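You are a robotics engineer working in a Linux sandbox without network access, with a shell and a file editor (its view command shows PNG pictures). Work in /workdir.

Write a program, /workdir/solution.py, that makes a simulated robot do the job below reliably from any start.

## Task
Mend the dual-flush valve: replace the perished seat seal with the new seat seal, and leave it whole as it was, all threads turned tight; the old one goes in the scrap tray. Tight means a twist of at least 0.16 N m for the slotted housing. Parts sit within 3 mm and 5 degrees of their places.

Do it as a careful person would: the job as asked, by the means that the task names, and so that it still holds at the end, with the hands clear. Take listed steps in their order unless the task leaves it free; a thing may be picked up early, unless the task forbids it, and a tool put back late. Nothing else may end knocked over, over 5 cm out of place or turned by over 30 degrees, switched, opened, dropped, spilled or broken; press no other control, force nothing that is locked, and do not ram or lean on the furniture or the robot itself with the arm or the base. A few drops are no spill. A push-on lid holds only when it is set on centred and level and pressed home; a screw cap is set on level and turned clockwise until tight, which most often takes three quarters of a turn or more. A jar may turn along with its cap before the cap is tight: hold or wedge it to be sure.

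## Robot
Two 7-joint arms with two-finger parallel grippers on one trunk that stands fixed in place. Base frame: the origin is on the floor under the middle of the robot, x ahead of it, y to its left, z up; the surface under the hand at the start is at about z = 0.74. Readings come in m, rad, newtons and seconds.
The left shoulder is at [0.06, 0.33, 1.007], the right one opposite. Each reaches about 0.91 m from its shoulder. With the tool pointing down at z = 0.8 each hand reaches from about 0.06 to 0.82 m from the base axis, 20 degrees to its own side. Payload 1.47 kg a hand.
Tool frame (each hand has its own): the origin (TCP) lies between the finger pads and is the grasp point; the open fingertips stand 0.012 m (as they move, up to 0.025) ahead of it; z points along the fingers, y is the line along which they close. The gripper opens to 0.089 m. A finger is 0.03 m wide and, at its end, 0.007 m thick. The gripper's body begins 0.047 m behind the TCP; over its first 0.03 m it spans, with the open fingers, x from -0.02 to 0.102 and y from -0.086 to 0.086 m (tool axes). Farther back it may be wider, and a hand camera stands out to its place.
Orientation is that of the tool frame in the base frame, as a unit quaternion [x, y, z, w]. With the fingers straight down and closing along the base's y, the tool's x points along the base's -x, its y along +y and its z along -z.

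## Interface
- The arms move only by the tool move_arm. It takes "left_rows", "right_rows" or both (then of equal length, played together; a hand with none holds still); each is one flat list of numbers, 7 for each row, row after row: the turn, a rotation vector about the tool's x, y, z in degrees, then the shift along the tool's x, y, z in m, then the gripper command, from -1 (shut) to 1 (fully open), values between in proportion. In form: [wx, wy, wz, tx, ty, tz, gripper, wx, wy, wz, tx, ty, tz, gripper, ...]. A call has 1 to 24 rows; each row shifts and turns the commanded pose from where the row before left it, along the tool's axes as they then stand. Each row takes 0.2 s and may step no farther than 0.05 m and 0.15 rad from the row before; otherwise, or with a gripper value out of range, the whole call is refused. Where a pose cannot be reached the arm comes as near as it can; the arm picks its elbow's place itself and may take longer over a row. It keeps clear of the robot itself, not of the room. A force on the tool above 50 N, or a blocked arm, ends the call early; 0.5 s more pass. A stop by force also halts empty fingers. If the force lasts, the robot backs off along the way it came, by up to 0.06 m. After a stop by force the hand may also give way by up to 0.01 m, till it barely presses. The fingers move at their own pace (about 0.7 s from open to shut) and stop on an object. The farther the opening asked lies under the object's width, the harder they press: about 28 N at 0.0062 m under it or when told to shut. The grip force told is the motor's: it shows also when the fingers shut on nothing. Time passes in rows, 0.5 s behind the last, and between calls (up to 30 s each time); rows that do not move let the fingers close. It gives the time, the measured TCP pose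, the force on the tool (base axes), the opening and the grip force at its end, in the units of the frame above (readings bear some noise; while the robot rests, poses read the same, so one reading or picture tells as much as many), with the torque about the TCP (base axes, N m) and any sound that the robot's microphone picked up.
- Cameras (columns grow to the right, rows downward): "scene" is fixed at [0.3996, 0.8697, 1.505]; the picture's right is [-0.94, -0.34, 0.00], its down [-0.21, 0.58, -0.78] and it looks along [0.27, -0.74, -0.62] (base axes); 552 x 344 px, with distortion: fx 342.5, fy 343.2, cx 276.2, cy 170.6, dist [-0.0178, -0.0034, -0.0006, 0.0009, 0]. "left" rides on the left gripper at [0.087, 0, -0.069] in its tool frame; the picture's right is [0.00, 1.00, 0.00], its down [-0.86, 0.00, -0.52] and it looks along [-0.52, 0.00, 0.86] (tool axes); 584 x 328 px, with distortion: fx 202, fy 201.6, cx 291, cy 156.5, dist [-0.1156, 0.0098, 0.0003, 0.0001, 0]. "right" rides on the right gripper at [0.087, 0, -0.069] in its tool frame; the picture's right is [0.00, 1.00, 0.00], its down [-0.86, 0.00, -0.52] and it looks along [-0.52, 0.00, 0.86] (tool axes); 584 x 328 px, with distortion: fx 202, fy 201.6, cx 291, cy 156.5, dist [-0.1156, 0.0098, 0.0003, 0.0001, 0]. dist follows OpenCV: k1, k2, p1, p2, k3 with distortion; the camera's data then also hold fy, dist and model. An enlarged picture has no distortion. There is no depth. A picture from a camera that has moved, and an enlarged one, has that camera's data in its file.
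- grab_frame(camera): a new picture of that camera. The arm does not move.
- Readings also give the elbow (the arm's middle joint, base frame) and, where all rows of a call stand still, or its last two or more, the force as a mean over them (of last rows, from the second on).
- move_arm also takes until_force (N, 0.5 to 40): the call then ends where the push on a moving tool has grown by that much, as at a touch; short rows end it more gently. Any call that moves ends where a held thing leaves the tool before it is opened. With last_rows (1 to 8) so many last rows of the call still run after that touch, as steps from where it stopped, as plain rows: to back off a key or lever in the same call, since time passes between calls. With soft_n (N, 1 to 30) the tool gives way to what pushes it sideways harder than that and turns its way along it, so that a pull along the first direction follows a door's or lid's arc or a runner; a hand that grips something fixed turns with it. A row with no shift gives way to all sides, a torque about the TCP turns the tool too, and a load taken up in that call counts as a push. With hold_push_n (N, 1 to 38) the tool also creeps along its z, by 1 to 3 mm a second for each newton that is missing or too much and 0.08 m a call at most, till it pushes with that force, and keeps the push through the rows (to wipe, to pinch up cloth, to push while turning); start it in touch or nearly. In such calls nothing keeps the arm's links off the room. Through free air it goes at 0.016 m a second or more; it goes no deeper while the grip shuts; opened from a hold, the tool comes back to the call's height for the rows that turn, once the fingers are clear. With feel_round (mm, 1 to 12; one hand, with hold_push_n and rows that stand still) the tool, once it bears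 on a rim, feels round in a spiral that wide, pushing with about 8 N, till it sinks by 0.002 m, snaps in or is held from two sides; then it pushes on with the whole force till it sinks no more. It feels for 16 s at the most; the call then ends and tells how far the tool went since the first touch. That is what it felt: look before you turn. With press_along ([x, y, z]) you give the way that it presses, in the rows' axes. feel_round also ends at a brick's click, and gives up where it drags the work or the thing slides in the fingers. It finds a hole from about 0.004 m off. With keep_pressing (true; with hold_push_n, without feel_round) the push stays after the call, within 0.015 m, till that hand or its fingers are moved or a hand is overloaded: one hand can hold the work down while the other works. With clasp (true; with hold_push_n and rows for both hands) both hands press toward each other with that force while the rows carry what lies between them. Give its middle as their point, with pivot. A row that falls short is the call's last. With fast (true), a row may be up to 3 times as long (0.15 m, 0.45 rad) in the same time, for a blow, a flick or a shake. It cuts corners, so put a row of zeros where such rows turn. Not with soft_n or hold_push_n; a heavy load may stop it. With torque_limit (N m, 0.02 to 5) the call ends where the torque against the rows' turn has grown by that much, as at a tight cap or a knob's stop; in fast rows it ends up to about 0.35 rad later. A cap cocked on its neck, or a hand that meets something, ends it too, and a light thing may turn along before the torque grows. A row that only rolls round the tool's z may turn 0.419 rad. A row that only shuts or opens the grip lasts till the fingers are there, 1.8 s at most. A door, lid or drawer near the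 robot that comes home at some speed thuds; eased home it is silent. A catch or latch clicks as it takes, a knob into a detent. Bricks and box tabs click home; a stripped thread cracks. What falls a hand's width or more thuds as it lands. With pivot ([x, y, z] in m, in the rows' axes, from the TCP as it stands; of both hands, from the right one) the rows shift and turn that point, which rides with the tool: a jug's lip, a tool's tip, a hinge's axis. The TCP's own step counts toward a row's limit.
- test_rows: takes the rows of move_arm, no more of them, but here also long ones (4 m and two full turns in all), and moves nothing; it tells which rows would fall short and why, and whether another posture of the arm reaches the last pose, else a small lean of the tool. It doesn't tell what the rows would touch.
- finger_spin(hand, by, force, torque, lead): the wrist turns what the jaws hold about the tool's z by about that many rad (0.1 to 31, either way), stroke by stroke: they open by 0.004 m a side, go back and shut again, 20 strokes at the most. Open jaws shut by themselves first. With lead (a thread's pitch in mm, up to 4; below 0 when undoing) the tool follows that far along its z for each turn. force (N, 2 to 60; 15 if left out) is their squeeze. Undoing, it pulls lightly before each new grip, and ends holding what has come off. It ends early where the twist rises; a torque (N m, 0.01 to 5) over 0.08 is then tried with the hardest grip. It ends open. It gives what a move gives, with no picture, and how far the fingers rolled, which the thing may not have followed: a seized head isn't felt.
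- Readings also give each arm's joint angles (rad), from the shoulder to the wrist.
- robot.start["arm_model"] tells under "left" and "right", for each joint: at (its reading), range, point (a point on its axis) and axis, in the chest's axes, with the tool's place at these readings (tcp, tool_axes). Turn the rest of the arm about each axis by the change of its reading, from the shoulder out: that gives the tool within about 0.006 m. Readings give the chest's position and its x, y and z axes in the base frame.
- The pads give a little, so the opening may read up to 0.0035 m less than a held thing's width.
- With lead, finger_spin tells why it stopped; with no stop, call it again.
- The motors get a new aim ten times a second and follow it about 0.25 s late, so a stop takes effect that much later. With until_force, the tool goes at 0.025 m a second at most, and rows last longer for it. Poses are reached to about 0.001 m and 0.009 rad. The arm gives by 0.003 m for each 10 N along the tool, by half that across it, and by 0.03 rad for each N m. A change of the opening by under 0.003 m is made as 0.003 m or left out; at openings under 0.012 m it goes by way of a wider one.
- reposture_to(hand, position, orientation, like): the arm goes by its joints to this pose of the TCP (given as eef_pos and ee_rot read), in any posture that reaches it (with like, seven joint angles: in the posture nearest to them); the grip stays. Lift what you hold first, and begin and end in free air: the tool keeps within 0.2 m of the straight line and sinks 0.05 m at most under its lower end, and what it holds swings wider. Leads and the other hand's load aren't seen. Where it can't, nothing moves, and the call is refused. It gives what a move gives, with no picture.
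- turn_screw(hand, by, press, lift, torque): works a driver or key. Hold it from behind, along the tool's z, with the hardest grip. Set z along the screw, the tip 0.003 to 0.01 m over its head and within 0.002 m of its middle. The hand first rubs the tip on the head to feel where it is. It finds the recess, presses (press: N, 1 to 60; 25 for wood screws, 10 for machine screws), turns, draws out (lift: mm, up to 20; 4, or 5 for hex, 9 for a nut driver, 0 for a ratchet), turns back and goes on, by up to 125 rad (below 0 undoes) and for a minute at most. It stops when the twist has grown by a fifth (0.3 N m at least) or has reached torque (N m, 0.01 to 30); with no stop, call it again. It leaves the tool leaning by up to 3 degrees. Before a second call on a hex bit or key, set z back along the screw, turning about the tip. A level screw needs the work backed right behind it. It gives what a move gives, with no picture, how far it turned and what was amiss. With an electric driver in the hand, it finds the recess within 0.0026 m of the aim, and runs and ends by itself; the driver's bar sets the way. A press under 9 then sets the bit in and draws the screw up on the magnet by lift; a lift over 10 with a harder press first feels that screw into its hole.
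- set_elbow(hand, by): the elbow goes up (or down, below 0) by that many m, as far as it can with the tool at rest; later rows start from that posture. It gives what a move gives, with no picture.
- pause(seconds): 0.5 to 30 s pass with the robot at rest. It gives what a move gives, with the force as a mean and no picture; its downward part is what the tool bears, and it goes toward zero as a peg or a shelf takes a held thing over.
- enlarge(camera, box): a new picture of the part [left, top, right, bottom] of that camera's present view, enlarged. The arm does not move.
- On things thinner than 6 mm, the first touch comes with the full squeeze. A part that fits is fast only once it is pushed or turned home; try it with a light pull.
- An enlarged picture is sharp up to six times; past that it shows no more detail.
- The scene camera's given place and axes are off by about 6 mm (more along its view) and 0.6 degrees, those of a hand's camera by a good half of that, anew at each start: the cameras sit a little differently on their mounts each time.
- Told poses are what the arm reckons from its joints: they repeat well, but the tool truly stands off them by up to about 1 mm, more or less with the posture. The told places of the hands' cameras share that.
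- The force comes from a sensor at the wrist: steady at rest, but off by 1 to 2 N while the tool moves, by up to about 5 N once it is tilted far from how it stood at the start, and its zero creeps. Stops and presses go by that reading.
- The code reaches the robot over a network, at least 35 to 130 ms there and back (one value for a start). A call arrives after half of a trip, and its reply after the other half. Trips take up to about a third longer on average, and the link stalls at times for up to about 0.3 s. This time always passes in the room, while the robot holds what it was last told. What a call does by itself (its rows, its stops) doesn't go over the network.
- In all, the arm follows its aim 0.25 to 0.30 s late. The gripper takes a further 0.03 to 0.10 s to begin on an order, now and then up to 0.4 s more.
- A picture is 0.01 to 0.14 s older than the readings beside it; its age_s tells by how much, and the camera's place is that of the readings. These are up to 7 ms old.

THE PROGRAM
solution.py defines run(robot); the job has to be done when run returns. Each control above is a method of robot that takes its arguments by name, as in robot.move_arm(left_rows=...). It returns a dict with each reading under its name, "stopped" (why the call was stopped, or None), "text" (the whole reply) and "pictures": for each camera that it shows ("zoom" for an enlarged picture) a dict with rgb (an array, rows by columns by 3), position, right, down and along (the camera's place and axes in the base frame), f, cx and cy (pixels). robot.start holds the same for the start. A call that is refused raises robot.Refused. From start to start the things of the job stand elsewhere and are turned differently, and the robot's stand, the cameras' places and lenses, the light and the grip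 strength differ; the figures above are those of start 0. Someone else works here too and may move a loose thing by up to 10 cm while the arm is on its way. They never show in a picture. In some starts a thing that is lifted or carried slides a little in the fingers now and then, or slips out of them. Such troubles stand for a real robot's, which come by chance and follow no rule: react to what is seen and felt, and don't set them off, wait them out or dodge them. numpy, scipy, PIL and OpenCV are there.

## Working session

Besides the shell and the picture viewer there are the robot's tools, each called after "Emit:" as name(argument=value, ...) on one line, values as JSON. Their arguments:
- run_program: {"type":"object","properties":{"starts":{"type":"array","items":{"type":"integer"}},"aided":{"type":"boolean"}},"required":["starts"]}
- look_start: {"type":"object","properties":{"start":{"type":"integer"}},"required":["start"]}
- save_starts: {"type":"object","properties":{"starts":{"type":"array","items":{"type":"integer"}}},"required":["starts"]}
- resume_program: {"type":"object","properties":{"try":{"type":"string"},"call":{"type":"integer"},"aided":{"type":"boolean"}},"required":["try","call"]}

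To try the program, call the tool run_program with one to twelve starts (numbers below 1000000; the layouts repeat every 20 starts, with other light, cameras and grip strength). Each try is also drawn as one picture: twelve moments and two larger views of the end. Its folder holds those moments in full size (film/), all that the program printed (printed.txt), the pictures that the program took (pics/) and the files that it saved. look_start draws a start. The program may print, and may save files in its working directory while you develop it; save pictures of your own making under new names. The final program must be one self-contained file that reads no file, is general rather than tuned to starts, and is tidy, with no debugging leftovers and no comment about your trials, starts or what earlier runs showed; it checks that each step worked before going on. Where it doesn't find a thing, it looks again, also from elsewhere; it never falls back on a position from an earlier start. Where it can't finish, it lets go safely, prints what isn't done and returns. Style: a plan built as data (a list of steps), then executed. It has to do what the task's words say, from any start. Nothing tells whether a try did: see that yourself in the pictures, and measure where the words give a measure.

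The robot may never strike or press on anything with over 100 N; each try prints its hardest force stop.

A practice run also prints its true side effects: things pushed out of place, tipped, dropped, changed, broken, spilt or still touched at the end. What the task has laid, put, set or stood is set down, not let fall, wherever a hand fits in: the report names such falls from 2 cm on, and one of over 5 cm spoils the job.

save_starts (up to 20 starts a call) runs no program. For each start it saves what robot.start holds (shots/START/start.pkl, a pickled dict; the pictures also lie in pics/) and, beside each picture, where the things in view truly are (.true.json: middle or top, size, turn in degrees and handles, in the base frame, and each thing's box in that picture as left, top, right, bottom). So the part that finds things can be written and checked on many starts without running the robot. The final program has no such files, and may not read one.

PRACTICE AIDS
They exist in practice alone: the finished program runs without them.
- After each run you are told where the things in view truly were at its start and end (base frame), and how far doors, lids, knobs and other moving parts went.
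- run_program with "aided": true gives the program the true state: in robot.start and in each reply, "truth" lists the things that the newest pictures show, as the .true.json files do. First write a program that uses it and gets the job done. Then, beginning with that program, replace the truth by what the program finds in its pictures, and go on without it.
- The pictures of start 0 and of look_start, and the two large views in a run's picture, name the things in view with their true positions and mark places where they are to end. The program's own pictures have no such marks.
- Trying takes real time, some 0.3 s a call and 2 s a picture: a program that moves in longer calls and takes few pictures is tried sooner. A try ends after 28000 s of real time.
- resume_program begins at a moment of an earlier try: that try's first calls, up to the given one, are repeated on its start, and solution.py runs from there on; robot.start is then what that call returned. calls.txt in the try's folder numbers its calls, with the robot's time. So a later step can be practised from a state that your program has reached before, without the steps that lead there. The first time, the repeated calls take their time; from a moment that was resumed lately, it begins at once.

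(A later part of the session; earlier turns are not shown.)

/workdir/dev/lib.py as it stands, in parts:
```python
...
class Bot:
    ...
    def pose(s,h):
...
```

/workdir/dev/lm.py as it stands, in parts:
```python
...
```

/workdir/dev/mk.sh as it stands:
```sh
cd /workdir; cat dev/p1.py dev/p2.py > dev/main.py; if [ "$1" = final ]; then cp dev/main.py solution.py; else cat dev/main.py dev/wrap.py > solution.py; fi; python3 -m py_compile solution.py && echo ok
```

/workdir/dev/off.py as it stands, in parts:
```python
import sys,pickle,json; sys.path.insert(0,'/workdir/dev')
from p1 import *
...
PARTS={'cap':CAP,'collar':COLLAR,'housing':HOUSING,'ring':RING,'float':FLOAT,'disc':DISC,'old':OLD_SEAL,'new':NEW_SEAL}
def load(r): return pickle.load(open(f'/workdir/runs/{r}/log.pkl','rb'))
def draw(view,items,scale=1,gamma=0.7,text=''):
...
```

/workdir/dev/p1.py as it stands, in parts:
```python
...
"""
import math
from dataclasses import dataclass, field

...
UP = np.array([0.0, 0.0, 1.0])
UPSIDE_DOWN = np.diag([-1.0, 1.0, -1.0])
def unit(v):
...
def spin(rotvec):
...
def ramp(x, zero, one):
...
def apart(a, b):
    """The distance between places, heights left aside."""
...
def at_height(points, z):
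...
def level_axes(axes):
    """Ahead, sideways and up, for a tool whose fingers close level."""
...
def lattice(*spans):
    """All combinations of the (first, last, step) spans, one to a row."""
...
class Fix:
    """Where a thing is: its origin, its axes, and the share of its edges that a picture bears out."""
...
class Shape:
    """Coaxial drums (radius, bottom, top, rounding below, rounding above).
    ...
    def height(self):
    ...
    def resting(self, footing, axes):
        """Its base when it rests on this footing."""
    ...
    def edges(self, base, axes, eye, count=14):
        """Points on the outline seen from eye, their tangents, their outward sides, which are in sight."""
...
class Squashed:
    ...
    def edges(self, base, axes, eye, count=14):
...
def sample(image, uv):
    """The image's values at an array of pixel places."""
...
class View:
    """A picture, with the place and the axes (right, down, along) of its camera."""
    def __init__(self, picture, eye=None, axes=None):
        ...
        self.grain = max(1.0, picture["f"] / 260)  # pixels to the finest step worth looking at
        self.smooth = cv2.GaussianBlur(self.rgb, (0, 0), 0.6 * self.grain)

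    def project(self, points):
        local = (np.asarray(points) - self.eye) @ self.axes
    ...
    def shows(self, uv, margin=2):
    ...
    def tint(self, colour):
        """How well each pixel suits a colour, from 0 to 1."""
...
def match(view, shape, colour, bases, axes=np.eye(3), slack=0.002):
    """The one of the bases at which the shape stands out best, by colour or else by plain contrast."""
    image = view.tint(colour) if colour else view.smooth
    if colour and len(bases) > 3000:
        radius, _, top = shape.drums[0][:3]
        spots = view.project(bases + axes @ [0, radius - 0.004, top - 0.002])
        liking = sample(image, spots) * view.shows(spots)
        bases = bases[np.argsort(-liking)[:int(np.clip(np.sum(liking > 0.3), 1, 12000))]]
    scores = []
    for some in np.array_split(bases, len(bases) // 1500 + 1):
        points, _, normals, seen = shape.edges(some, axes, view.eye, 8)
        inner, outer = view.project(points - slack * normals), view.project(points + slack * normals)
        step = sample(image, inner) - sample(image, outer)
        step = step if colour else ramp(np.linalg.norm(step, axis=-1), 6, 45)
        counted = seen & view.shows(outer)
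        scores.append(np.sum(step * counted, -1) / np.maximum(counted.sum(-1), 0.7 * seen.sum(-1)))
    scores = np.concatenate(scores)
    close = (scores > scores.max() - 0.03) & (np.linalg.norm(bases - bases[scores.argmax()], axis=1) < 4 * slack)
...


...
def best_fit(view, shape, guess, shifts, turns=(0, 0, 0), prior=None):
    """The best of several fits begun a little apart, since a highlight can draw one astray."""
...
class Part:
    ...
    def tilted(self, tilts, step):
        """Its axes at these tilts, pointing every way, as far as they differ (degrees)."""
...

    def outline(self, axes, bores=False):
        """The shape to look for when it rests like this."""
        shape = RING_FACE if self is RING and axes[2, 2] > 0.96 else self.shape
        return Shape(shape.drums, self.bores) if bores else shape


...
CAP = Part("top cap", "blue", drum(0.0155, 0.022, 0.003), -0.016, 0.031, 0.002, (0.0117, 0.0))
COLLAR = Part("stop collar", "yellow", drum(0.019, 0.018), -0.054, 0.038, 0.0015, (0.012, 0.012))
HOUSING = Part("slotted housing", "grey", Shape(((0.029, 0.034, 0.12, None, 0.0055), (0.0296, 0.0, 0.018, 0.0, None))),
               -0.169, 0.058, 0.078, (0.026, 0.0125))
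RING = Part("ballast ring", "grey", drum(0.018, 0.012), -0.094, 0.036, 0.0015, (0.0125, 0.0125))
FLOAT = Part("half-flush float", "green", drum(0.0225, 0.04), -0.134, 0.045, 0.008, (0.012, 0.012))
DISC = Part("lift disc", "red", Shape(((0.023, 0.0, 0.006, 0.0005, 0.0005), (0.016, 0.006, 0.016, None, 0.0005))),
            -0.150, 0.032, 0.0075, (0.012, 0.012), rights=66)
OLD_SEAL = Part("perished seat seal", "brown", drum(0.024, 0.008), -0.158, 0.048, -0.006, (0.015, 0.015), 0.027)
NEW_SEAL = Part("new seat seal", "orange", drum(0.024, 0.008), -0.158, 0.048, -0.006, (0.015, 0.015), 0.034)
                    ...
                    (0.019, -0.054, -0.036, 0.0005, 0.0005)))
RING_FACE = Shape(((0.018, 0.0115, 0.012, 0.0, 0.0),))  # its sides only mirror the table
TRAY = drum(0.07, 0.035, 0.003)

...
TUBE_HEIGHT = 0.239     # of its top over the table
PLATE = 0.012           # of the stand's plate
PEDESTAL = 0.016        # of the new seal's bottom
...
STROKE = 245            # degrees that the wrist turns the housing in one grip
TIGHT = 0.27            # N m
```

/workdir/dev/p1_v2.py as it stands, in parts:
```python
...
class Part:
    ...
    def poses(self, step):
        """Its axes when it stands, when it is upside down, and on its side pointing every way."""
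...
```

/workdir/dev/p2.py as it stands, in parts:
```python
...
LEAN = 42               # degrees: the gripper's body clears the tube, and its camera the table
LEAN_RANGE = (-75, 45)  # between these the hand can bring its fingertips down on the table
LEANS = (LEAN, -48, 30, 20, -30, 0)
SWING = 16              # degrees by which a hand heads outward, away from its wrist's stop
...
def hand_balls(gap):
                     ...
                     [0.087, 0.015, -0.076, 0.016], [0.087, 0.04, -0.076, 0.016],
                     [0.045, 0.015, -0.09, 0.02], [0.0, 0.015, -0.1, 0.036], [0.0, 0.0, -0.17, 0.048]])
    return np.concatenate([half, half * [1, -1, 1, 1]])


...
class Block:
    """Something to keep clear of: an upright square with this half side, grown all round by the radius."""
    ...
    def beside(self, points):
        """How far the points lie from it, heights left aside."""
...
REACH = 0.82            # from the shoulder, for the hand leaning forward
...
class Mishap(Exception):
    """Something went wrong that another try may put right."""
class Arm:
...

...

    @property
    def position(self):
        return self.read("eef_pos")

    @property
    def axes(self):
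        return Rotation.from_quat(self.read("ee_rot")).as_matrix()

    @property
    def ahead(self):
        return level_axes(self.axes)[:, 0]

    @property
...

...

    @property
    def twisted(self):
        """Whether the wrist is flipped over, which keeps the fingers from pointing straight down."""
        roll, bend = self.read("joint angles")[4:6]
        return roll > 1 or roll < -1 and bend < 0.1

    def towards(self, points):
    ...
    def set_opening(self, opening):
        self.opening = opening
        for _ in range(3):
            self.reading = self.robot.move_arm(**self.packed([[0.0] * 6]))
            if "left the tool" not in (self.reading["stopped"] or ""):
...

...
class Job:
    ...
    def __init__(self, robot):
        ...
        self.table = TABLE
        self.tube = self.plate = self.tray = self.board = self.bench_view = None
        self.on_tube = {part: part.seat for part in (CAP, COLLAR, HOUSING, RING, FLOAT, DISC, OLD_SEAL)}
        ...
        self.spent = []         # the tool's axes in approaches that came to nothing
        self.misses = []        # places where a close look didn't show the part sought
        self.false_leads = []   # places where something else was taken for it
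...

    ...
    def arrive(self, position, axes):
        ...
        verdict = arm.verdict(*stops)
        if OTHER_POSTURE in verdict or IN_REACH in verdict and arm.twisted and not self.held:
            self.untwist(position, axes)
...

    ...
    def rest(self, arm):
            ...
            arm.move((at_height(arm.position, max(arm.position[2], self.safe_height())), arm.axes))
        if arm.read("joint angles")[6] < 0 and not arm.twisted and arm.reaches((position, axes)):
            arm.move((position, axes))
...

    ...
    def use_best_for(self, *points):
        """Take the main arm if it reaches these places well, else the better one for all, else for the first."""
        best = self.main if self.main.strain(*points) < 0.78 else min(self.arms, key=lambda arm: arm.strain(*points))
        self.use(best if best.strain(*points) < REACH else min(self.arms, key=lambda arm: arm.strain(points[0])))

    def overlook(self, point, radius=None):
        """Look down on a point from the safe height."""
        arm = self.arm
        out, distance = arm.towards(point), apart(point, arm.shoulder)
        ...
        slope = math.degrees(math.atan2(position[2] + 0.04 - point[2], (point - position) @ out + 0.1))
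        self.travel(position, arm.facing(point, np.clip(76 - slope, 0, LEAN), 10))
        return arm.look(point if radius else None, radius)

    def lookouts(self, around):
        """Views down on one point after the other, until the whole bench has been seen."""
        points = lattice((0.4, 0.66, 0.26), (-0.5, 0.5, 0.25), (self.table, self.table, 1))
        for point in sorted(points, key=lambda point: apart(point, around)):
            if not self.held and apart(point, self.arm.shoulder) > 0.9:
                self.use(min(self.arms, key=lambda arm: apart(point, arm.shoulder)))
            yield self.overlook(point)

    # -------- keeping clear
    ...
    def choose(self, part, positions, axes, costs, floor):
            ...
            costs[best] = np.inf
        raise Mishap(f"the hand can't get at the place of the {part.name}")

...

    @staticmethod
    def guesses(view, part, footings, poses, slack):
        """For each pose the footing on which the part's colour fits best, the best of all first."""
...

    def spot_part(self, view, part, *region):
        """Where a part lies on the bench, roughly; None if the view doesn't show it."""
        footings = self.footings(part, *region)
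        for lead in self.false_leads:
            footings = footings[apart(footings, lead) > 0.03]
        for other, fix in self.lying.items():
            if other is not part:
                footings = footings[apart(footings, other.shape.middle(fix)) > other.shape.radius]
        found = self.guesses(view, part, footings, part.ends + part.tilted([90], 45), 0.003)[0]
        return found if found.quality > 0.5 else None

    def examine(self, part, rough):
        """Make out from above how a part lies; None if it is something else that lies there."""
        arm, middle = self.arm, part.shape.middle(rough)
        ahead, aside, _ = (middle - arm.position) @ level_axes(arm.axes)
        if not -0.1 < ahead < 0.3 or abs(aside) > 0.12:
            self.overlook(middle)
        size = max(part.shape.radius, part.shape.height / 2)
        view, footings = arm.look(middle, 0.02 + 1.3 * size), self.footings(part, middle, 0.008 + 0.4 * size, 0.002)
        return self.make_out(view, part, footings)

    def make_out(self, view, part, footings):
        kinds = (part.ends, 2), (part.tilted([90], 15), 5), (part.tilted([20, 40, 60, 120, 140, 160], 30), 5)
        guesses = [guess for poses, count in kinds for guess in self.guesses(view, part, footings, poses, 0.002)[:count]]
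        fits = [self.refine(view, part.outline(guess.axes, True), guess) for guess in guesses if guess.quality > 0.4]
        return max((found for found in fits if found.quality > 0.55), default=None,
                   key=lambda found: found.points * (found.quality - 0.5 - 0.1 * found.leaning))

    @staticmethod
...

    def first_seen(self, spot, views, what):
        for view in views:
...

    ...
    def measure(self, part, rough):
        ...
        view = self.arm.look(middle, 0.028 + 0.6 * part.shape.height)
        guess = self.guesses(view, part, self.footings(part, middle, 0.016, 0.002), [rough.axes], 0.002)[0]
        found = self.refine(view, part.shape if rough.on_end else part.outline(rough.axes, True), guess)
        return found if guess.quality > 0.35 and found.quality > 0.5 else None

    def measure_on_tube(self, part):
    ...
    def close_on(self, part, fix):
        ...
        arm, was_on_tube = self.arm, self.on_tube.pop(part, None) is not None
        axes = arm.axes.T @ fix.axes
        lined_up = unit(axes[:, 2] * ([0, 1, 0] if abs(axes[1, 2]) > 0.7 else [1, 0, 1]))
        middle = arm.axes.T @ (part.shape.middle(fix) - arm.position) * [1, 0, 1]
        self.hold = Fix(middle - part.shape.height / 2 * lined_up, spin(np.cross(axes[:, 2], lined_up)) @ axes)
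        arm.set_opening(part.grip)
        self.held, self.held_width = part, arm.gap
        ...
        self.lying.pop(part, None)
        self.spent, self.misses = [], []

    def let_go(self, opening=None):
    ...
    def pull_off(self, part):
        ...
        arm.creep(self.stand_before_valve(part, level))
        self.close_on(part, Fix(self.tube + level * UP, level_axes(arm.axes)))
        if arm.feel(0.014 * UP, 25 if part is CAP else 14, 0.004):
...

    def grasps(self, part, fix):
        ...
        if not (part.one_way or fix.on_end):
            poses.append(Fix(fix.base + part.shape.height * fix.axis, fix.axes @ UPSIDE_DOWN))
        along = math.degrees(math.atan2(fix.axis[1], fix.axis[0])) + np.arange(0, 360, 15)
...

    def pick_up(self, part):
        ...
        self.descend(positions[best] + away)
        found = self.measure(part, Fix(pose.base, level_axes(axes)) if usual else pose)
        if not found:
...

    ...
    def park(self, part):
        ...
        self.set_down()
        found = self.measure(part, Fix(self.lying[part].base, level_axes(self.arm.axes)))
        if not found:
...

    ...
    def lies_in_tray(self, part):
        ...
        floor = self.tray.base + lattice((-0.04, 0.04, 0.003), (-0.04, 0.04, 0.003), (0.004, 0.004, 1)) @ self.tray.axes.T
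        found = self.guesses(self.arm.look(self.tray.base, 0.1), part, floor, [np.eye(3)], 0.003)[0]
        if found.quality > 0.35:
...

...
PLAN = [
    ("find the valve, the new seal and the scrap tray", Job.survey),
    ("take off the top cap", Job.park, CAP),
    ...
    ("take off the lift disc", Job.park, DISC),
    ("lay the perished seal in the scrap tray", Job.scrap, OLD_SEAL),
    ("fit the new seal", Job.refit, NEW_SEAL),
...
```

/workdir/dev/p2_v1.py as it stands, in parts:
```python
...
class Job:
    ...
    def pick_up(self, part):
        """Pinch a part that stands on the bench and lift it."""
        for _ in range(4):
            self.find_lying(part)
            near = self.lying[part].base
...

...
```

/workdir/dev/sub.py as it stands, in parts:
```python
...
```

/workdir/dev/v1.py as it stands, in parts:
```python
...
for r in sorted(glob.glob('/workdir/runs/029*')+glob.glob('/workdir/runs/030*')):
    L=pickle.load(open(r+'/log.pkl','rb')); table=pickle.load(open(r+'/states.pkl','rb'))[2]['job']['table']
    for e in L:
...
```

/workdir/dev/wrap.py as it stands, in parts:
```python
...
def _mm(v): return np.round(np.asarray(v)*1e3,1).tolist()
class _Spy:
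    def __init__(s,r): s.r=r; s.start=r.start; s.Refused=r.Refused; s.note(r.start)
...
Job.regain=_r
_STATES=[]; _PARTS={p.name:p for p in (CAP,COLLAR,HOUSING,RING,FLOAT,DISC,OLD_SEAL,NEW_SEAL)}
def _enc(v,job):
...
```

```bash
cd /workdir; cat > dev/jo.py <<'E'
"""offline job"""
import sys,pickle,glob,subprocess; sys.path.insert(0,'/workdir/dev')
src=open('/workdir/dev/p1.py').read()+open('/workdir/dev/p2.py').read()+open('/workdir/dev/wrap.py').read().split("_STATES=[]")[0].split('class _Spy')[0]
import types; M=types.ModuleType('M'); sys.modules['M']=M; exec(src,M.__dict__); globals().update({k:v for k,v in M.__dict__.items() if not k.startswith('__')})
from off import draw,sheet
BY={p.name:p for p in (CAP,COLLAR,HOUSING,RING,FLOAT,DISC,OLD_SEAL,NEW_SEAL)}
KEY={'top cap':CAP,'collar':COLLAR,'housing':HOUSING,'ballast':RING,'float':FLOAT,'disc':DISC,'perished':OLD_SEAL,'new seal':NEW_SEAL}
def sought(step): return None if step.startswith('find') else next((p for k,p in KEY.items() if k in step),None)
def job_of(r):
    s=pickle.load(open(r+'/states.pkl','rb'))[1]['job']; j=Job.__new__(Job)
    j.tube,j.table=s['tube'],s['table']; p=s['plate']; j.plate=Block(Fix(*p[1][1:]),p[2],j.table+PLATE,p[4]); j.lying={}; j.false_leads=[]
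    j.tray=Fix(*s['tray'][1:]); j.board=Fix(*s['board'][1:]); j.bench_view=View(*s['bench_view'][1:]); j.on_tube={}
    return j
def view_of(e):
    p,R=e['pose']; eye,ax=e['mount']; return View(e['pic'],p+R@eye,R@ax)
def entries(pat,tags):
    for r in sorted(glob.glob('/workdir/runs/'+pat+'*')):
        try: j=job_of(r)
        except Exception: continue
        last={}
        for e in pickle.load(open(r+'/log.pkl','rb')):
            last.update(e['truth']); e['known']=dict(last); part=sought(e['step'])
            if e['tag'] in tags and part and abs(e['pic']['f']-342.5)>8: yield r.split('/')[-1].replace('_start','.'),j,e,part
E
cat > dev/v2.py <<'E'
from jo import *
import time
def omatch(view,shape,bases,axes,slack,orient):
    out=[]
    for some in np.array_split(bases,len(bases)//1500+1):
        P,T,N,seen=shape.edges(some,axes,view.eye,8)
        d=lambda v:np.linalg.norm(sample(view.smooth,view.project(P-slack*v))-sample(view.smooth,view.project(P+slack*v)),axis=-1)
        step=ramp(d(N)-orient*d(T),4,25) ; c=seen&view.shows(view.project(P))
        out.append(np.sum(step*c,-1)/np.maximum(c.sum(-1),0.7*seen.sum(-1)))
    return np.concatenate(out)
n=0
for r,j,e,part in entries('031',('overlook',)):
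    if part is not RING or RING.name not in e['truth']: continue
    t=e['truth'][RING.name]; c=np.array(t['centre']); v=view_of(e)
    if not v.shows(v.project(c),10) or c[2]>0.8: continue
    g=j.bench_grid(j.table,c+[0.0007,-0.001,0],0.2,0.002); g=at_height(g,j.table+0.018*(j.plate.beside(g)<0)); g=g[v.shows(v.project(g))]
    g=g[sample(v.tint('grey'),v.project(g+[0,0.015,0.012]))>0.3]
    if not len(g): continue
    row=[]
    for sh in (Shape(RING_FACE.drums,(0,0.0125)),):
      for sl,o in ((0.002,0),(0.002,1),(0.002,2),(0.0015,1)):
        s=omatch(v,sh,g,np.eye(3),sl,o); near=apart(g,c)<0.004; far=apart(g,c)>0.02
        row.append(f"{s[near].max() if near.any() else 0:.2f}/{s[far].max() if far.any() else 0:.2f}")
    n+=1
    if n<46: print(r,e['t'],t['tilt'],round(c[2],3),int(e['pic']['f']),len(g),*row)
E
python3 dev/v2.py
```

```text
031.0 449.7 90 0.758 374 4119 0.66/0.93 0.41/0.91 0.25/0.85 0.30/0.83
031.0 495.4 90 0.758 388 3775 0.00/0.93 0.00/0.90 0.00/0.87 0.00/0.82
031.0 533.5 90 0.758 202 4256 0.00/0.97 0.00/0.94 0.00/0.84 0.00/0.88
031.0 541.3 90 0.758 202 4388 0.51/0.96 0.29/0.92 0.14/0.79 0.23/0.87
031.0 593.1 0 0.746 386 3533 1.00/0.84 1.00/0.68 0.98/0.51 1.00/0.66
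031.0 1185.3 0 0.746 354 2808 1.00/0.68 1.00/0.52 1.00/0.39 1.00/0.42
031.0 1228.9 90 0.758 387 5989 0.00/0.79 0.00/0.58 0.00/0.42 0.00/0.53
031.0 1248.2 90 0.758 375 4857 0.45/0.85 0.18/0.63 0.14/0.41 0.12/0.61
031.0 1267.3 90 0.758 375 4877 0.41/0.86 0.20/0.65 0.11/0.44 0.12/0.63
031.0 1283.5 90 0.758 202 6485 0.52/0.85 0.24/0.70 0.14/0.47 0.16/0.61
031.0 1299.7 90 0.758 202 6507 0.00/0.86 0.00/0.65 0.00/0.43 0.00/0.62
031.0 1344.5 90 0.758 202 6658 0.00/0.89 0.00/0.67 0.00/0.47 0.00/0.63
031.0 1364.6 90 0.758 373 6294 0.00/0.87 0.00/0.66 0.00/0.48 0.00/0.63
031.0 1386.5 90 0.758 373 4836 0.40/0.84 0.14/0.64 0.06/0.40 0.09/0.62
031.0 1398.0 90 0.758 202 6591 0.60/0.82 0.33/0.67 0.21/0.50 0.24/0.62
031.10 472.8 0 0.764 398 5130 1.00/0.74 0.98/0.54 0.86/0.37 0.94/0.48
031.10 494.0 0 0.764 383 5060 0.97/0.90 0.87/0.67 0.67/0.55 0.79/0.65
031.10 514.3 0 0.764 382 5073 0.98/0.89 0.91/0.68 0.78/0.51 0.87/0.67
031.10 516.1 0 0.764 202 5492 0.97/0.84 0.88/0.64 0.65/0.44 0.84/0.59
031.10 519.2 0 0.764 202 5675 1.00/0.75 0.98/0.54 0.85/0.34 0.95/0.47
031.10 521.6 0 0.764 202 5618 0.79/0.90 0.63/0.68 0.51/0.47 0.59/0.63
031.10 557.4 0 0.764 202 6093 0.85/0.89 0.67/0.69 0.52/0.56 0.64/0.63
031.3 752.9 180 0.746 392 5158 1.00/0.86 0.96/0.71 0.92/0.54 0.95/0.68
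031.6 531.8 40 0.756 384 6395 0.89/0.89 0.74/0.68 0.52/0.51 0.61/0.63
031.6 572.4 0 0.746 383 3191 1.00/0.83 1.00/0.75 0.97/0.62 1.00/0.63
```

```bash
cd /workdir; grep -A9 "# fit the new seal" runs/031_start6/dev.txt | cut -c1-150; grep -A12 "# fit the lift disc" runs/031_start0/dev.txt | grep -v "^     slide"| cut -c1-150 | tail -7; python3 dev/lm.py 031_start6 1000 1022 examine,measure
```

```text
# fit the new seal t=998.4 call=673
  spot new seat  t=1001.5 q=1.00 tilt=0.0 err=[-8.0, 1.3, 10.1] T=166 yaw=91.0
  exam new seat  t=1001.5 q=0.88 tilt=13.6 err=[-3.3, 0.9, 1.1] T=166 yaw=91.0
  choose right pick at [0.04 0.26] d 0.64 lean 42 swing 46 room -0.2 cost 0.009 spent 1
  near new seat  t=1011.0 NONE true=([0.655, -0.086, 0.75], 166) seen=True
Trouble while trying to fit the new seal: the new seat seal isn't where it seemed to be
  spot new seat  t=1018.3 q=1.00 tilt=0.0 err=[-8.7, -0.2, 10.1] T=166 yaw=91.0
  exam new seat  t=1018.3 q=0.84 tilt=11.2 err=[-3.2, 0.6, 0.6] T=166 yaw=91.0
   ! t=1018.3 ['test_rows', 'right hand would fall short: row 1, 2 (row 1: joint 7 at its end (1 is at the shoulder); short by 0.021 m and 0.244 rad; 
   ! t=1024.2 ['reposture_to', '']
  hand lift disc t=965.1 q=0.88 tilt=0.4 err=[-0.3, -0.3, 0.5] T=0 yaw=-88.0
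   ! t=970.6 ['heard: thud']
  DROP mode 0
Trouble while trying to fit the lift disc: dropped on purpose
  LOSS lift disc t 973.2 hand at [-0.124 -0.142  0.277] now (array([-0.116, -0.089,  0.008]), 180) True
  spot lift disc t=977.9 q=1.00 tilt=180.0 err=[-0.5, -0.4, -0.2] T=180 yaw=35.0
  exam lift disc t=977.9 q=0.82 tilt=180.0 err=[-0.6, -1.3, 0.2] T=180 yaw=35.0
3
```

View /workdir/m.png

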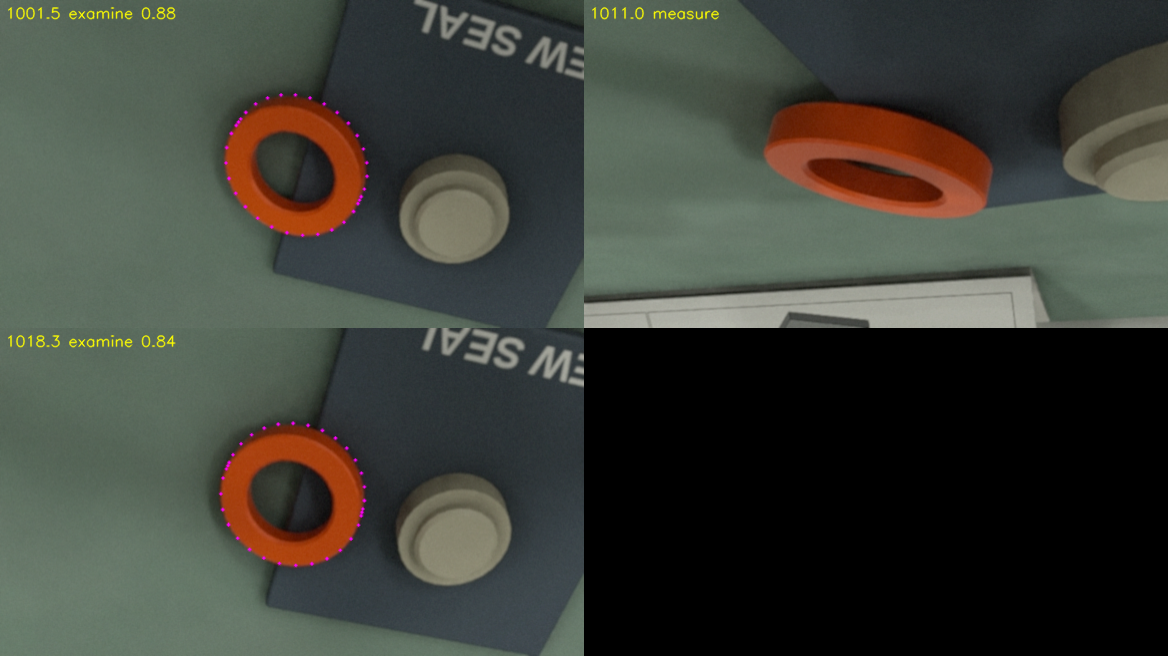

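```bash
cd /workdir; python3 - <<'E'
import sys; sys.path.insert(0,'dev')
from sub import sub
sub('dev/p1.py',[
('''
    @property
    def leaning(self):
        return 0.05 < abs(self.axis[2]) < 0.995
''',''),
('''        self.smooth = cv2.GaussianBlur(self.rgb, (0, 0), 0.6 * self.grain)
''','''        self.smooth = cv2.GaussianBlur(self.rgb, (0, 0), 0.6 * self.grain)
        self.tint = functools.lru_cache(self.tint)
'''),
("import math\n","import functools\nimport math\n"),
('''    image = view.tint(colour) if colour else view.smooth
    if colour and len(bases) > 3000:
        radius, _, top = shape.drums[0][:3]
        spots = view.project(bases + axes @ [0, radius - 0.004, top - 0.002])
        liking = sample(image, spots) * view.shows(spots)
        bases = bases[np.argsort(-liking)[:int(np.clip(np.sum(liking > 0.3), 1, 12000))]]
    scores = []
    for some in np.array_split(bases, len(bases) // 1500 + 1):
        points, _, normals, seen = shape.edges(some, axes, view.eye, 8)
        inner, outer = view.project(points - slack * normals), view.project(points + slack * normals)
        step = sample(image, inner) - sample(image, outer)
        step = step if colour else ramp(np.linalg.norm(step, axis=-1), 6, 45)
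        counted = seen & view.shows(outer)
        scores.append(np.sum(step * counted, -1) / np.maximum(counted.sum(-1), 0.7 * seen.sum(-1)))
''','''    image, scores = view.tint(colour) if colour else view.smooth, []

    def change(points, way):
        return sample(image, view.project(points - slack * way)) - sample(image, view.project(points + slack * way))

    for some in np.array_split(bases, len(bases) // 1500 + 1):
        points, tangents, normals, seen = shape.edges(some, axes, view.eye, 8)
        step = change(points, normals)
        if not colour:
            step = ramp(np.linalg.norm(step, axis=-1) - np.linalg.norm(change(points, tangents), axis=-1), 4, 30)
        counted = seen & view.shows(view.project(points + slack * normals))
        scores.append(np.sum(step * counted, -1) / np.maximum(counted.sum(-1), 0.7 * seen.sum(-1)))
'''),
('''    def outline(self, axes, bores=False):
        """The shape to look for when it rests like this."""
        shape = RING_FACE if self is RING and axes[2, 2] > 0.96 else self.shape
        return Shape(shape.drums, self.bores) if bores else shape
''','''    @property
    def bored(self):
        return Shape(self.shape.drums, self.bores)

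    def flipped(self, fix):
        """The pose with its ends changed over."""
        return Fix(fix.base + self.shape.height * fix.axis, fix.axes @ UPSIDE_DOWN, fix.quality)

    def leans(self, fix):
        """Whether it is tipped off its end or its side by enough to matter."""
        return abs((fix.tilt + 45) % 90 - 45) > min(10, 0.4 / self.shape.height)
'''),
("rights=66","rights=71"),
('''RING_FACE = Shape(((0.018, 0.0115, 0.012, 0.0, 0.0),))  # its sides only mirror the table
''','''RING_FACE = Shape(((0.018, 0.0115, 0.012, 0.0, 0.0),), (0.0, 0.0125))   # its sides only mirror their surroundings
'''),
("PLATE = 0.012 ","PLATE = 0.018 "),
('''TIGHT = 0.27            # N m
''','''TIGHT = 0.27            # N m


# ---------------------------------------------------------------- making out a lying part

def guess_at(view, part, footings, axes, slack):
    """The one of the footings on which a part with these axes stands out best."""
    shape, bases = part.shape, part.shape.resting(footings, axes)
    if len(bases) > 2000:
        radius, _, top = shape.drums[0][:3]
        probes = [axes @ [0, radius - 0.004, top - 0.002], shape.height / 2 * axes[:, 2] + (radius - 0.003) * UP]
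        spots = view.project(bases[:, None] + probes)
        liking = np.max(sample(view.tint(part.colour), spots) * view.shows(spots), -1)
        bases = bases[np.argsort(-liking)[:int(np.clip(np.sum(liking > 0.3), 1, 16000))]]
    if part is RING and abs(axes[2, 2]) > 0.8:
        return match(view, RING_FACE, None, bases, axes, 0.002)
    return match(view, shape, part.colour, bases, axes, slack + 0.03 * shape.height * (abs(axes[2, 2]) < 0.99))


def guesses(view, part, footings, poses, slack):
    """A guess for each of the poses, the best first."""
    return sorted((guess_at(view, part, footings, axes, slack) for axes in poses), key=lambda fix: -fix.quality)


def best_pose(view, part, shape, resting, tipping):
    """The pose that the picture's edges bear out best, from guesses that may only turn and others that may tip too."""
    merits = []
    for guess, tips in [(guess, False) for guess in resting] + [(guess, True) for guess in tipping]:
        if guess.quality > 0.35:
            upright = np.abs(guess.axes[2])
            found = best_fit(view, shape, guess, 0.006 - 0.003 * upright, [10, 10, 0] if tips else 8 * upright)
            doubt = tips * (0.1 if part.leans(found) else 0.25)
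            merits.append((found.points * (found.quality - 0.5) - 50 * doubt, found, guess))
    return max(merits, key=lambda each: each[0])[1:] if merits else (None, None)


def make_out(view, part, footings):
    """How a part lies on one of the footings; None if the view doesn't show it there."""
    sides = guesses(view, part, footings, part.tilted([90], 10), 0.002)[:2]
    sides += [part.flipped(guess) for guess in sides if part.one_way]
    aslant = guesses(view, part, footings, part.tilted([20, 40, 60, 120, 140, 160], 30), 0.002)[:4]
    found, guess = best_pose(view, part, part.bored, guesses(view, part, footings, part.ends, 0.002) + sides, aslant + sides[::2])
    if found: found.guess = guess
    return found if found and found.quality > 0.55 else None
'''),
])
s=open('dev/p2.py').read()
a=s.index('    @staticmethod\n    def guesses('); b=s.index('    def first_seen(')
s=s[:a]+'''    def spot_part(self, view, part, *region):
        """Where a part lies on the bench, roughly; None if the view doesn't show it."""
        footings = self.footings(part, *region)
        for lead in self.false_leads:
            footings = footings[apart(footings, lead) > 0.025]
        for other, fix in self.lying.items():
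            if other is not part:
                footings = footings[apart(footings, other.shape.middle(fix)) > other.shape.radius]
        found = guesses(view, part, footings, part.ends, 0.003)
        if found[0].quality < 0.85:
            found += guesses(view, part, footings, part.tilted([90], 20), 0.003)
        return max((fix for fix in found if fix.quality > 0.5), key=lambda fix: fix.quality, default=None)

    def examine(self, part, rough):
        """Make out from above how a part lies; None if it is something else that lies there."""
        arm, middle, size = self.arm, part.shape.middle(rough), max(part.shape.radius, part.shape.height / 2)
        ahead, aside, _ = (middle - arm.position) @ level_axes(arm.axes)
        if not -0.1 < ahead < 0.3 or abs(aside) > 0.15:
            self.overlook(middle)
        view, footings = arm.look(middle, 0.02 + 1.3 * size), self.footings(part, middle, 0.01 + 0.3 * size, 0.002)
        found = make_out(view, part, footings)
        slant = unit(view.eye - middle) @ found.axis if found else 1.0
        if part.one_way and abs(slant) < 0.3:       # seen side on, its ends look alike
            self.overlook(middle + math.copysign(0.2, slant * arm.axes[:, 1] @ found.axis) * arm.axes[:, 1])
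            found = make_out(arm.look(middle, 0.02 + 1.3 * size), part, footings) or found
        return found

'''+s[b:]
open('dev/p2.py','w').write(s)
sub('dev/p2.py',[
('''        guess = self.guesses(view, part, self.footings(part, middle, 0.016, 0.002), [rough.axes], 0.002)[0]
        found = self.refine(view, part.shape if rough.on_end else part.outline(rough.axes, True), guess)
        return found if guess.quality > 0.35 and found.quality > 0.5 else None
''','''        poses = [guess_at(view, part, self.footings(part, middle, 0.016, 0.002), rough.axes, 0.002)]
        if part.one_way and not rough.on_end:
            poses.append(part.flipped(poses[0]))
        found, guess = best_pose(view, part, part.shape if rough.on_end else part.bored, [] if part.leans(rough) else poses, poses)
        if found: found.guess = guess
        return found if found and found.quality > 0.5 else None
'''),
("found = self.guesses(self.arm.look(self.tray.base, 0.1), part, floor, [np.eye(3)], 0.003)[0]","found = guess_at(self.arm.look(self.tray.base, 0.1), part, floor, np.eye(3), 0.003)"),
("LEAN_RANGE = (-75, 45) ","LEAN_RANGE = (-68, 45) "),
("LEANS = (LEAN, -48, 30, 20, -30, 0)","LEANS = (LEAN, -48, 32, 22, -30, 0)"),
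('''[0.045, 0.015, -0.09, 0.02], [0.0, 0.015, -0.1, 0.036], [0.0, 0.0, -0.17, 0.048]])''','''[0.045, 0.015, -0.09, 0.02], [0.0, 0.015, -0.1, 0.036], [-0.037, 0.0, -0.095, 0.02],
                     [0.0, 0.0, -0.17, 0.048]])'''),
('''    def twisted(self):
        """Whether the wrist is flipped over, which keeps the fingers from pointing straight down."""
        roll, bend = self.read("joint angles")[4:6]
        return roll > 1 or roll < -1 and bend < 0.1
''','''    def twisted(self):
        """Whether the upper arm, the wrist or the hand is turned over from the easy posture."""
        _, _, upper_roll, _, wrist_roll, wrist_bend, hand_roll = self.read("joint angles")
        return max(upper_roll, wrist_roll, hand_roll) > 1 or wrist_roll < -1 and wrist_bend < 0.1
'''),
("and arm.twisted and not self.held:","and arm.twisted:"),
('''        if arm.read("joint angles")[6] < 0 and not arm.twisted and arm.reaches''','''        if not arm.twisted and arm.reaches'''),
('''        points = lattice((0.4, 0.66, 0.26), (-0.5, 0.5, 0.25), (self.table, self.table, 1))
        for point in sorted(points, key=lambda point: apart(point, around)):
            if not self.held and apart(point, self.arm.shoulder) > 0.9:
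                self.use(min(self.arms, key=lambda arm: apart(point, arm.shoulder)))
            yield self.overlook(point)
''','''        points = lattice((0.26, 0.74, 0.24), (-0.6, 0.6, 0.3), (self.table, self.table, 1))
        points = points[np.argsort(apart(points, around))]
        for arm in sorted(self.arms, key=lambda arm: arm is not self.arm)[:1 if self.held else 2]:
            for point in points[np.abs(apart(points, arm.shoulder) - 0.6) < 0.26]:
                self.use(arm)
                if self.hover(point):
                    yield arm.look()
'''),
('''    def overlook(self, point, radius=None):
        """Look down on a point from the safe height."""
''','''    def hover(self, point):
        """Go to where the camera looks down on a point from the safe height; False if the arm can't."""
'''),
('''        self.travel(position, arm.facing(point, np.clip(76 - slope, 0, LEAN), 10))
        return arm.look(point if radius else None, radius)
''','''        return self.arrive(position, arm.facing(point, np.clip(76 - slope, 0, LEAN), 10))

    def overlook(self, point, radius=None):
        self.hover(point)
        return self.arm.look(point if radius else None, radius)
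'''),
('''            self.overlook(middle)
''','''            self.hover(middle)
'''),
('''            self.overlook(middle + math''','''            self.hover(middle + math'''),
('''        best = self.main if self.main.strain(*points) < 0.78 else min(self.arms, key=lambda arm: arm.strain(*points))
        self.use(best if best.strain(*points) < REACH else min(self.arms, key=lambda arm: arm.strain(points[0])))
''','''        def strain(arm, count=None):
            return arm.strain(*points[:count]) + 0.2 * (arm is self.balked)

        best = self.main if strain(self.main) < 0.78 else min(self.arms, key=strain)
        self.use(best if strain(best) < REACH else min(self.arms, key=lambda arm: strain(arm, 1)))
'''),
('''        self.misses = []        #''','''        self.balked = None      # the arm that last failed to get at the part sought
        self.misses = []        #'''),
('''        raise Mishap(f"the hand can't get at''','''        self.balked = None if self.held else self.arm
        raise Mishap(f"the hand can't get at'''),
('''        self.spent, self.misses = [], []
''','''        self.spent, self.misses, self.balked = [], [], None
'''),
('''        axes = arm.axes.T @ fix.axes
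        lined_up = unit(axes[:, 2] * ([0, 1, 0] if abs(axes[1, 2]) > 0.7 else [1, 0, 1]))
        middle = arm.axes.T @ (part.shape.middle(fix) - arm.position) * [1, 0, 1]
        self.hold = Fix(middle - part.shape.height / 2 * lined_up, spin(np.cross(axes[:, 2], lined_up)) @ axes)
''','''        axis, middle = fix.axis @ arm.axes, (part.shape.middle(fix) - arm.position) @ arm.axes * [1, 0, 1]
        kept, side = ([0, 1, 0], [1, 0, 0]) if abs(axis[1]) > 0.7 else ([1, 0, 1], [0, 1, 0])
        axis = unit(axis * kept)
        self.hold = Fix(middle - part.shape.height / 2 * axis, np.column_stack([np.cross(side, axis), side, axis]))
'''),
("self.close_on(part, Fix(self.tube + level * UP, level_axes(arm.axes)))","self.close_on(part, Fix(self.tube + level * UP))"),
("poses.append(Fix(fix.base + part.shape.height * fix.axis, fix.axes @ UPSIDE_DOWN))","poses.append(part.flipped(fix))"),
("self.measure(part, Fix(pose.base, level_axes(axes)) if usual else pose)","self.measure(part, pose)"),
("self.measure(part, Fix(self.lying[part].base, level_axes(self.arm.axes)))","self.measure(part, Fix(self.lying[part].base))"),
("            for _ in range(3):\n                rough","            for _ in range(4):\n                rough"),
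])
E
sh dev/mk.sh
cat > dev/v3.py <<'E'
from jo import *
import time,collections
from multiprocessing import Pool
def work(a):
    r,j,e,part=a; v=view_of(e); t=e['known'].get(part.name)
    d=v.axes@[*((v.size/2-v.middle)/v.focal),1]; size=max(part.shape.radius,part.shape.height/2)
    fx=[f for f in e.get('fix',[])]
    c=np.array(t['centre']) if t else None
    true=t and part.name in e['truth'] and np.all(np.abs(v.project(c)-v.size/2)<0.33*v.size[1]) and c[2]<0.82
    mid=c+np.random.uniform(-.004,.004,3) if true else v.eye+d*(j.table+size-v.eye[2])/d[2]
    t0=time.time(); f=make_out(v,part,j.footings(part,mid,0.01+0.3*size,0.002)); dt=time.time()-t0
    if not true: return (r,e['t'],part.name[:8],'F',f and (round(f.quality,2),round(f.guess.quality,2),f.points,round(f.tilt)),dt)
    T=t['tilt']; T=T if part.one_way or T<=90 else 180-T
    if not f: return (r,e['t'],part.name[:8],'T',None,dt,T)
    tl=f.tilt if part.one_way or f.tilt<=90 else 180-f.tilt
    return (r,e['t'],part.name[:8],'T',(round(f.quality,2),round(f.guess.quality,2),f.points,round(tl)),dt,T,np.round((part.shape.middle(f)-c)*1e3).tolist(),round(math.degrees(math.atan2(f.axis[1],f.axis[0]))),t['yaw'],round(unit(v.eye-c)@f.axis,2))
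A=list(entries(sys.argv[1],('examine',)))
with Pool(8) as p: R=p.map(lambda_:=work,A) if 0 else [work(a) for a in A]
pickle.dump(R,open('/tmp/v3.pkl','wb'))
T=[x for x in R if x[3]=='T']; F=[x for x in R if x[3]=='F']
print(len(T),len(F),'max time',max(x[5] for x in R))
for x in T:
    if x[4] is None or abs(x[4][3]-x[6])>8 or np.abs(x[7]).max()>4.5 or x[4][0]<0.75 or x[4][1]<0.7: print(*x[:3],x[4],*x[6:])
print('false accepted:'); 
for n in set(x[2] for x in F): print(n,sum(x[2]==n for x in F),sorted([x[4] for x in F if x[2]==n and x[4]],reverse=True)[:12])
E
sed -i 's/^with Pool.*/R=[work(a) for a in A]/' dev/v3.py; nproc; time python3 dev/v3.py 031
```

```text
ok
2
100 149 max time 3.416876792907715
031.0 171.0 stop col (0.86, 0.7, 84, 0) 0 [0.0, 1.0, -5.0] 120 3.0 0.86
031.0 541.3 ballast  (0.86, 0.55, 38, 90) 90 [-1.0, -0.0, -0.0] 43 134.0 -0.21
031.10 472.8 ballast  (0.73, 0.75, 80, 0) 0 [1.0, 0.0, -0.0] -48 -80.0 0.88
031.10 494.0 ballast  (0.81, 0.59, 80, 0) 0 [0.0, 1.0, -0.0] -53 -80.0 0.83
031.3 122.5 top cap (0.68, 1.0, 44, 90) 90 [1.0, -1.0, 0.0] -46 47.0 -0.07
031.4 118.1 top cap (0.73, 1.0, 44, 0) 0 [-1.0, -1.0, -1.0] 138 -69.0 0.88
031.5 114.9 top cap (0.73, 1.0, 44, 90) 90 [-2.0, 3.0, -1.0] -166 -65.0 0.56
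031.5 163.5 top cap (0.89, 0.99, 86, 146) 180 [-3.0, 2.0, 8.0] -37 -81.0 -1.0
031.5 299.1 top cap (0.93, 1.0, 86, 148) 180 [-2.0, 1.0, 8.0] -26 -20.0 -1.0
031.6 273.9 slotted  (0.85, 0.68, 100, 90) 90 [-1.0, 2.0, -2.0] 0 -90.0 -0.56
031.6 531.8 ballast  (0.88, 0.73, 80, 37) 40 [2.0, 1.0, -5.0] 88 -42.0 0.65
031.6 746.6 lift dis (0.84, 1.0, 74, 148) 25 [0.0, -3.0, -4.0] -63 -80.0 -0.65
false accepted:
ballast  47 [(0.79, 0.8, 38, 22), (0.74, 0.48, 38, 67), (0.73, 0.64, 38, 22), (0.7, 0.82, 38, 25), (0.69, 0.97, 80, 15), (0.69, 0.46, 38, 70), (0.66, 0.74, 38, 25), (0.66, 0.51, 38, 50), (0.63, 0.65, 80, 20), (0.6, 0.56, 80, 90), (0.59, 0.48, 38, 71), (0.59, 0.36, 38, 58)]
stop col 7 []
new seat 3 [(0.79, 0.59, 76, 8), (0.75, 0.59, 76, 51), (0.65, 0.59, 76, 61)]
top cap 6 [(0.74, 0.72, 86, 141), (0.74, 0.65, 44, 90), (0.74, 0.61, 44, 22), (0.67, 0.59, 44, 90), (0.64, 0.61, 44, 90)]
slotted  86 [(0.72, 0.74, 90, 141), (0.71, 0.76, 86, 40), (0.71, 0.49, 28, 140), (0.7, 0.59, 72, 66), (0.69, 0.72, 90, 141), (0.68, 0.86, 86, 40), (0.68, 0.78, 56, 140), (0.67, 0.6, 46, 180), (0.66, 0.67, 86, 61), (0.65, 0.77, 90, 159), (0.65, 0.7, 100, 97), (0.64, 0.77, 92, 159)]
real	5m54.007s
user	5m37.827s
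sys	0m15.730s
```

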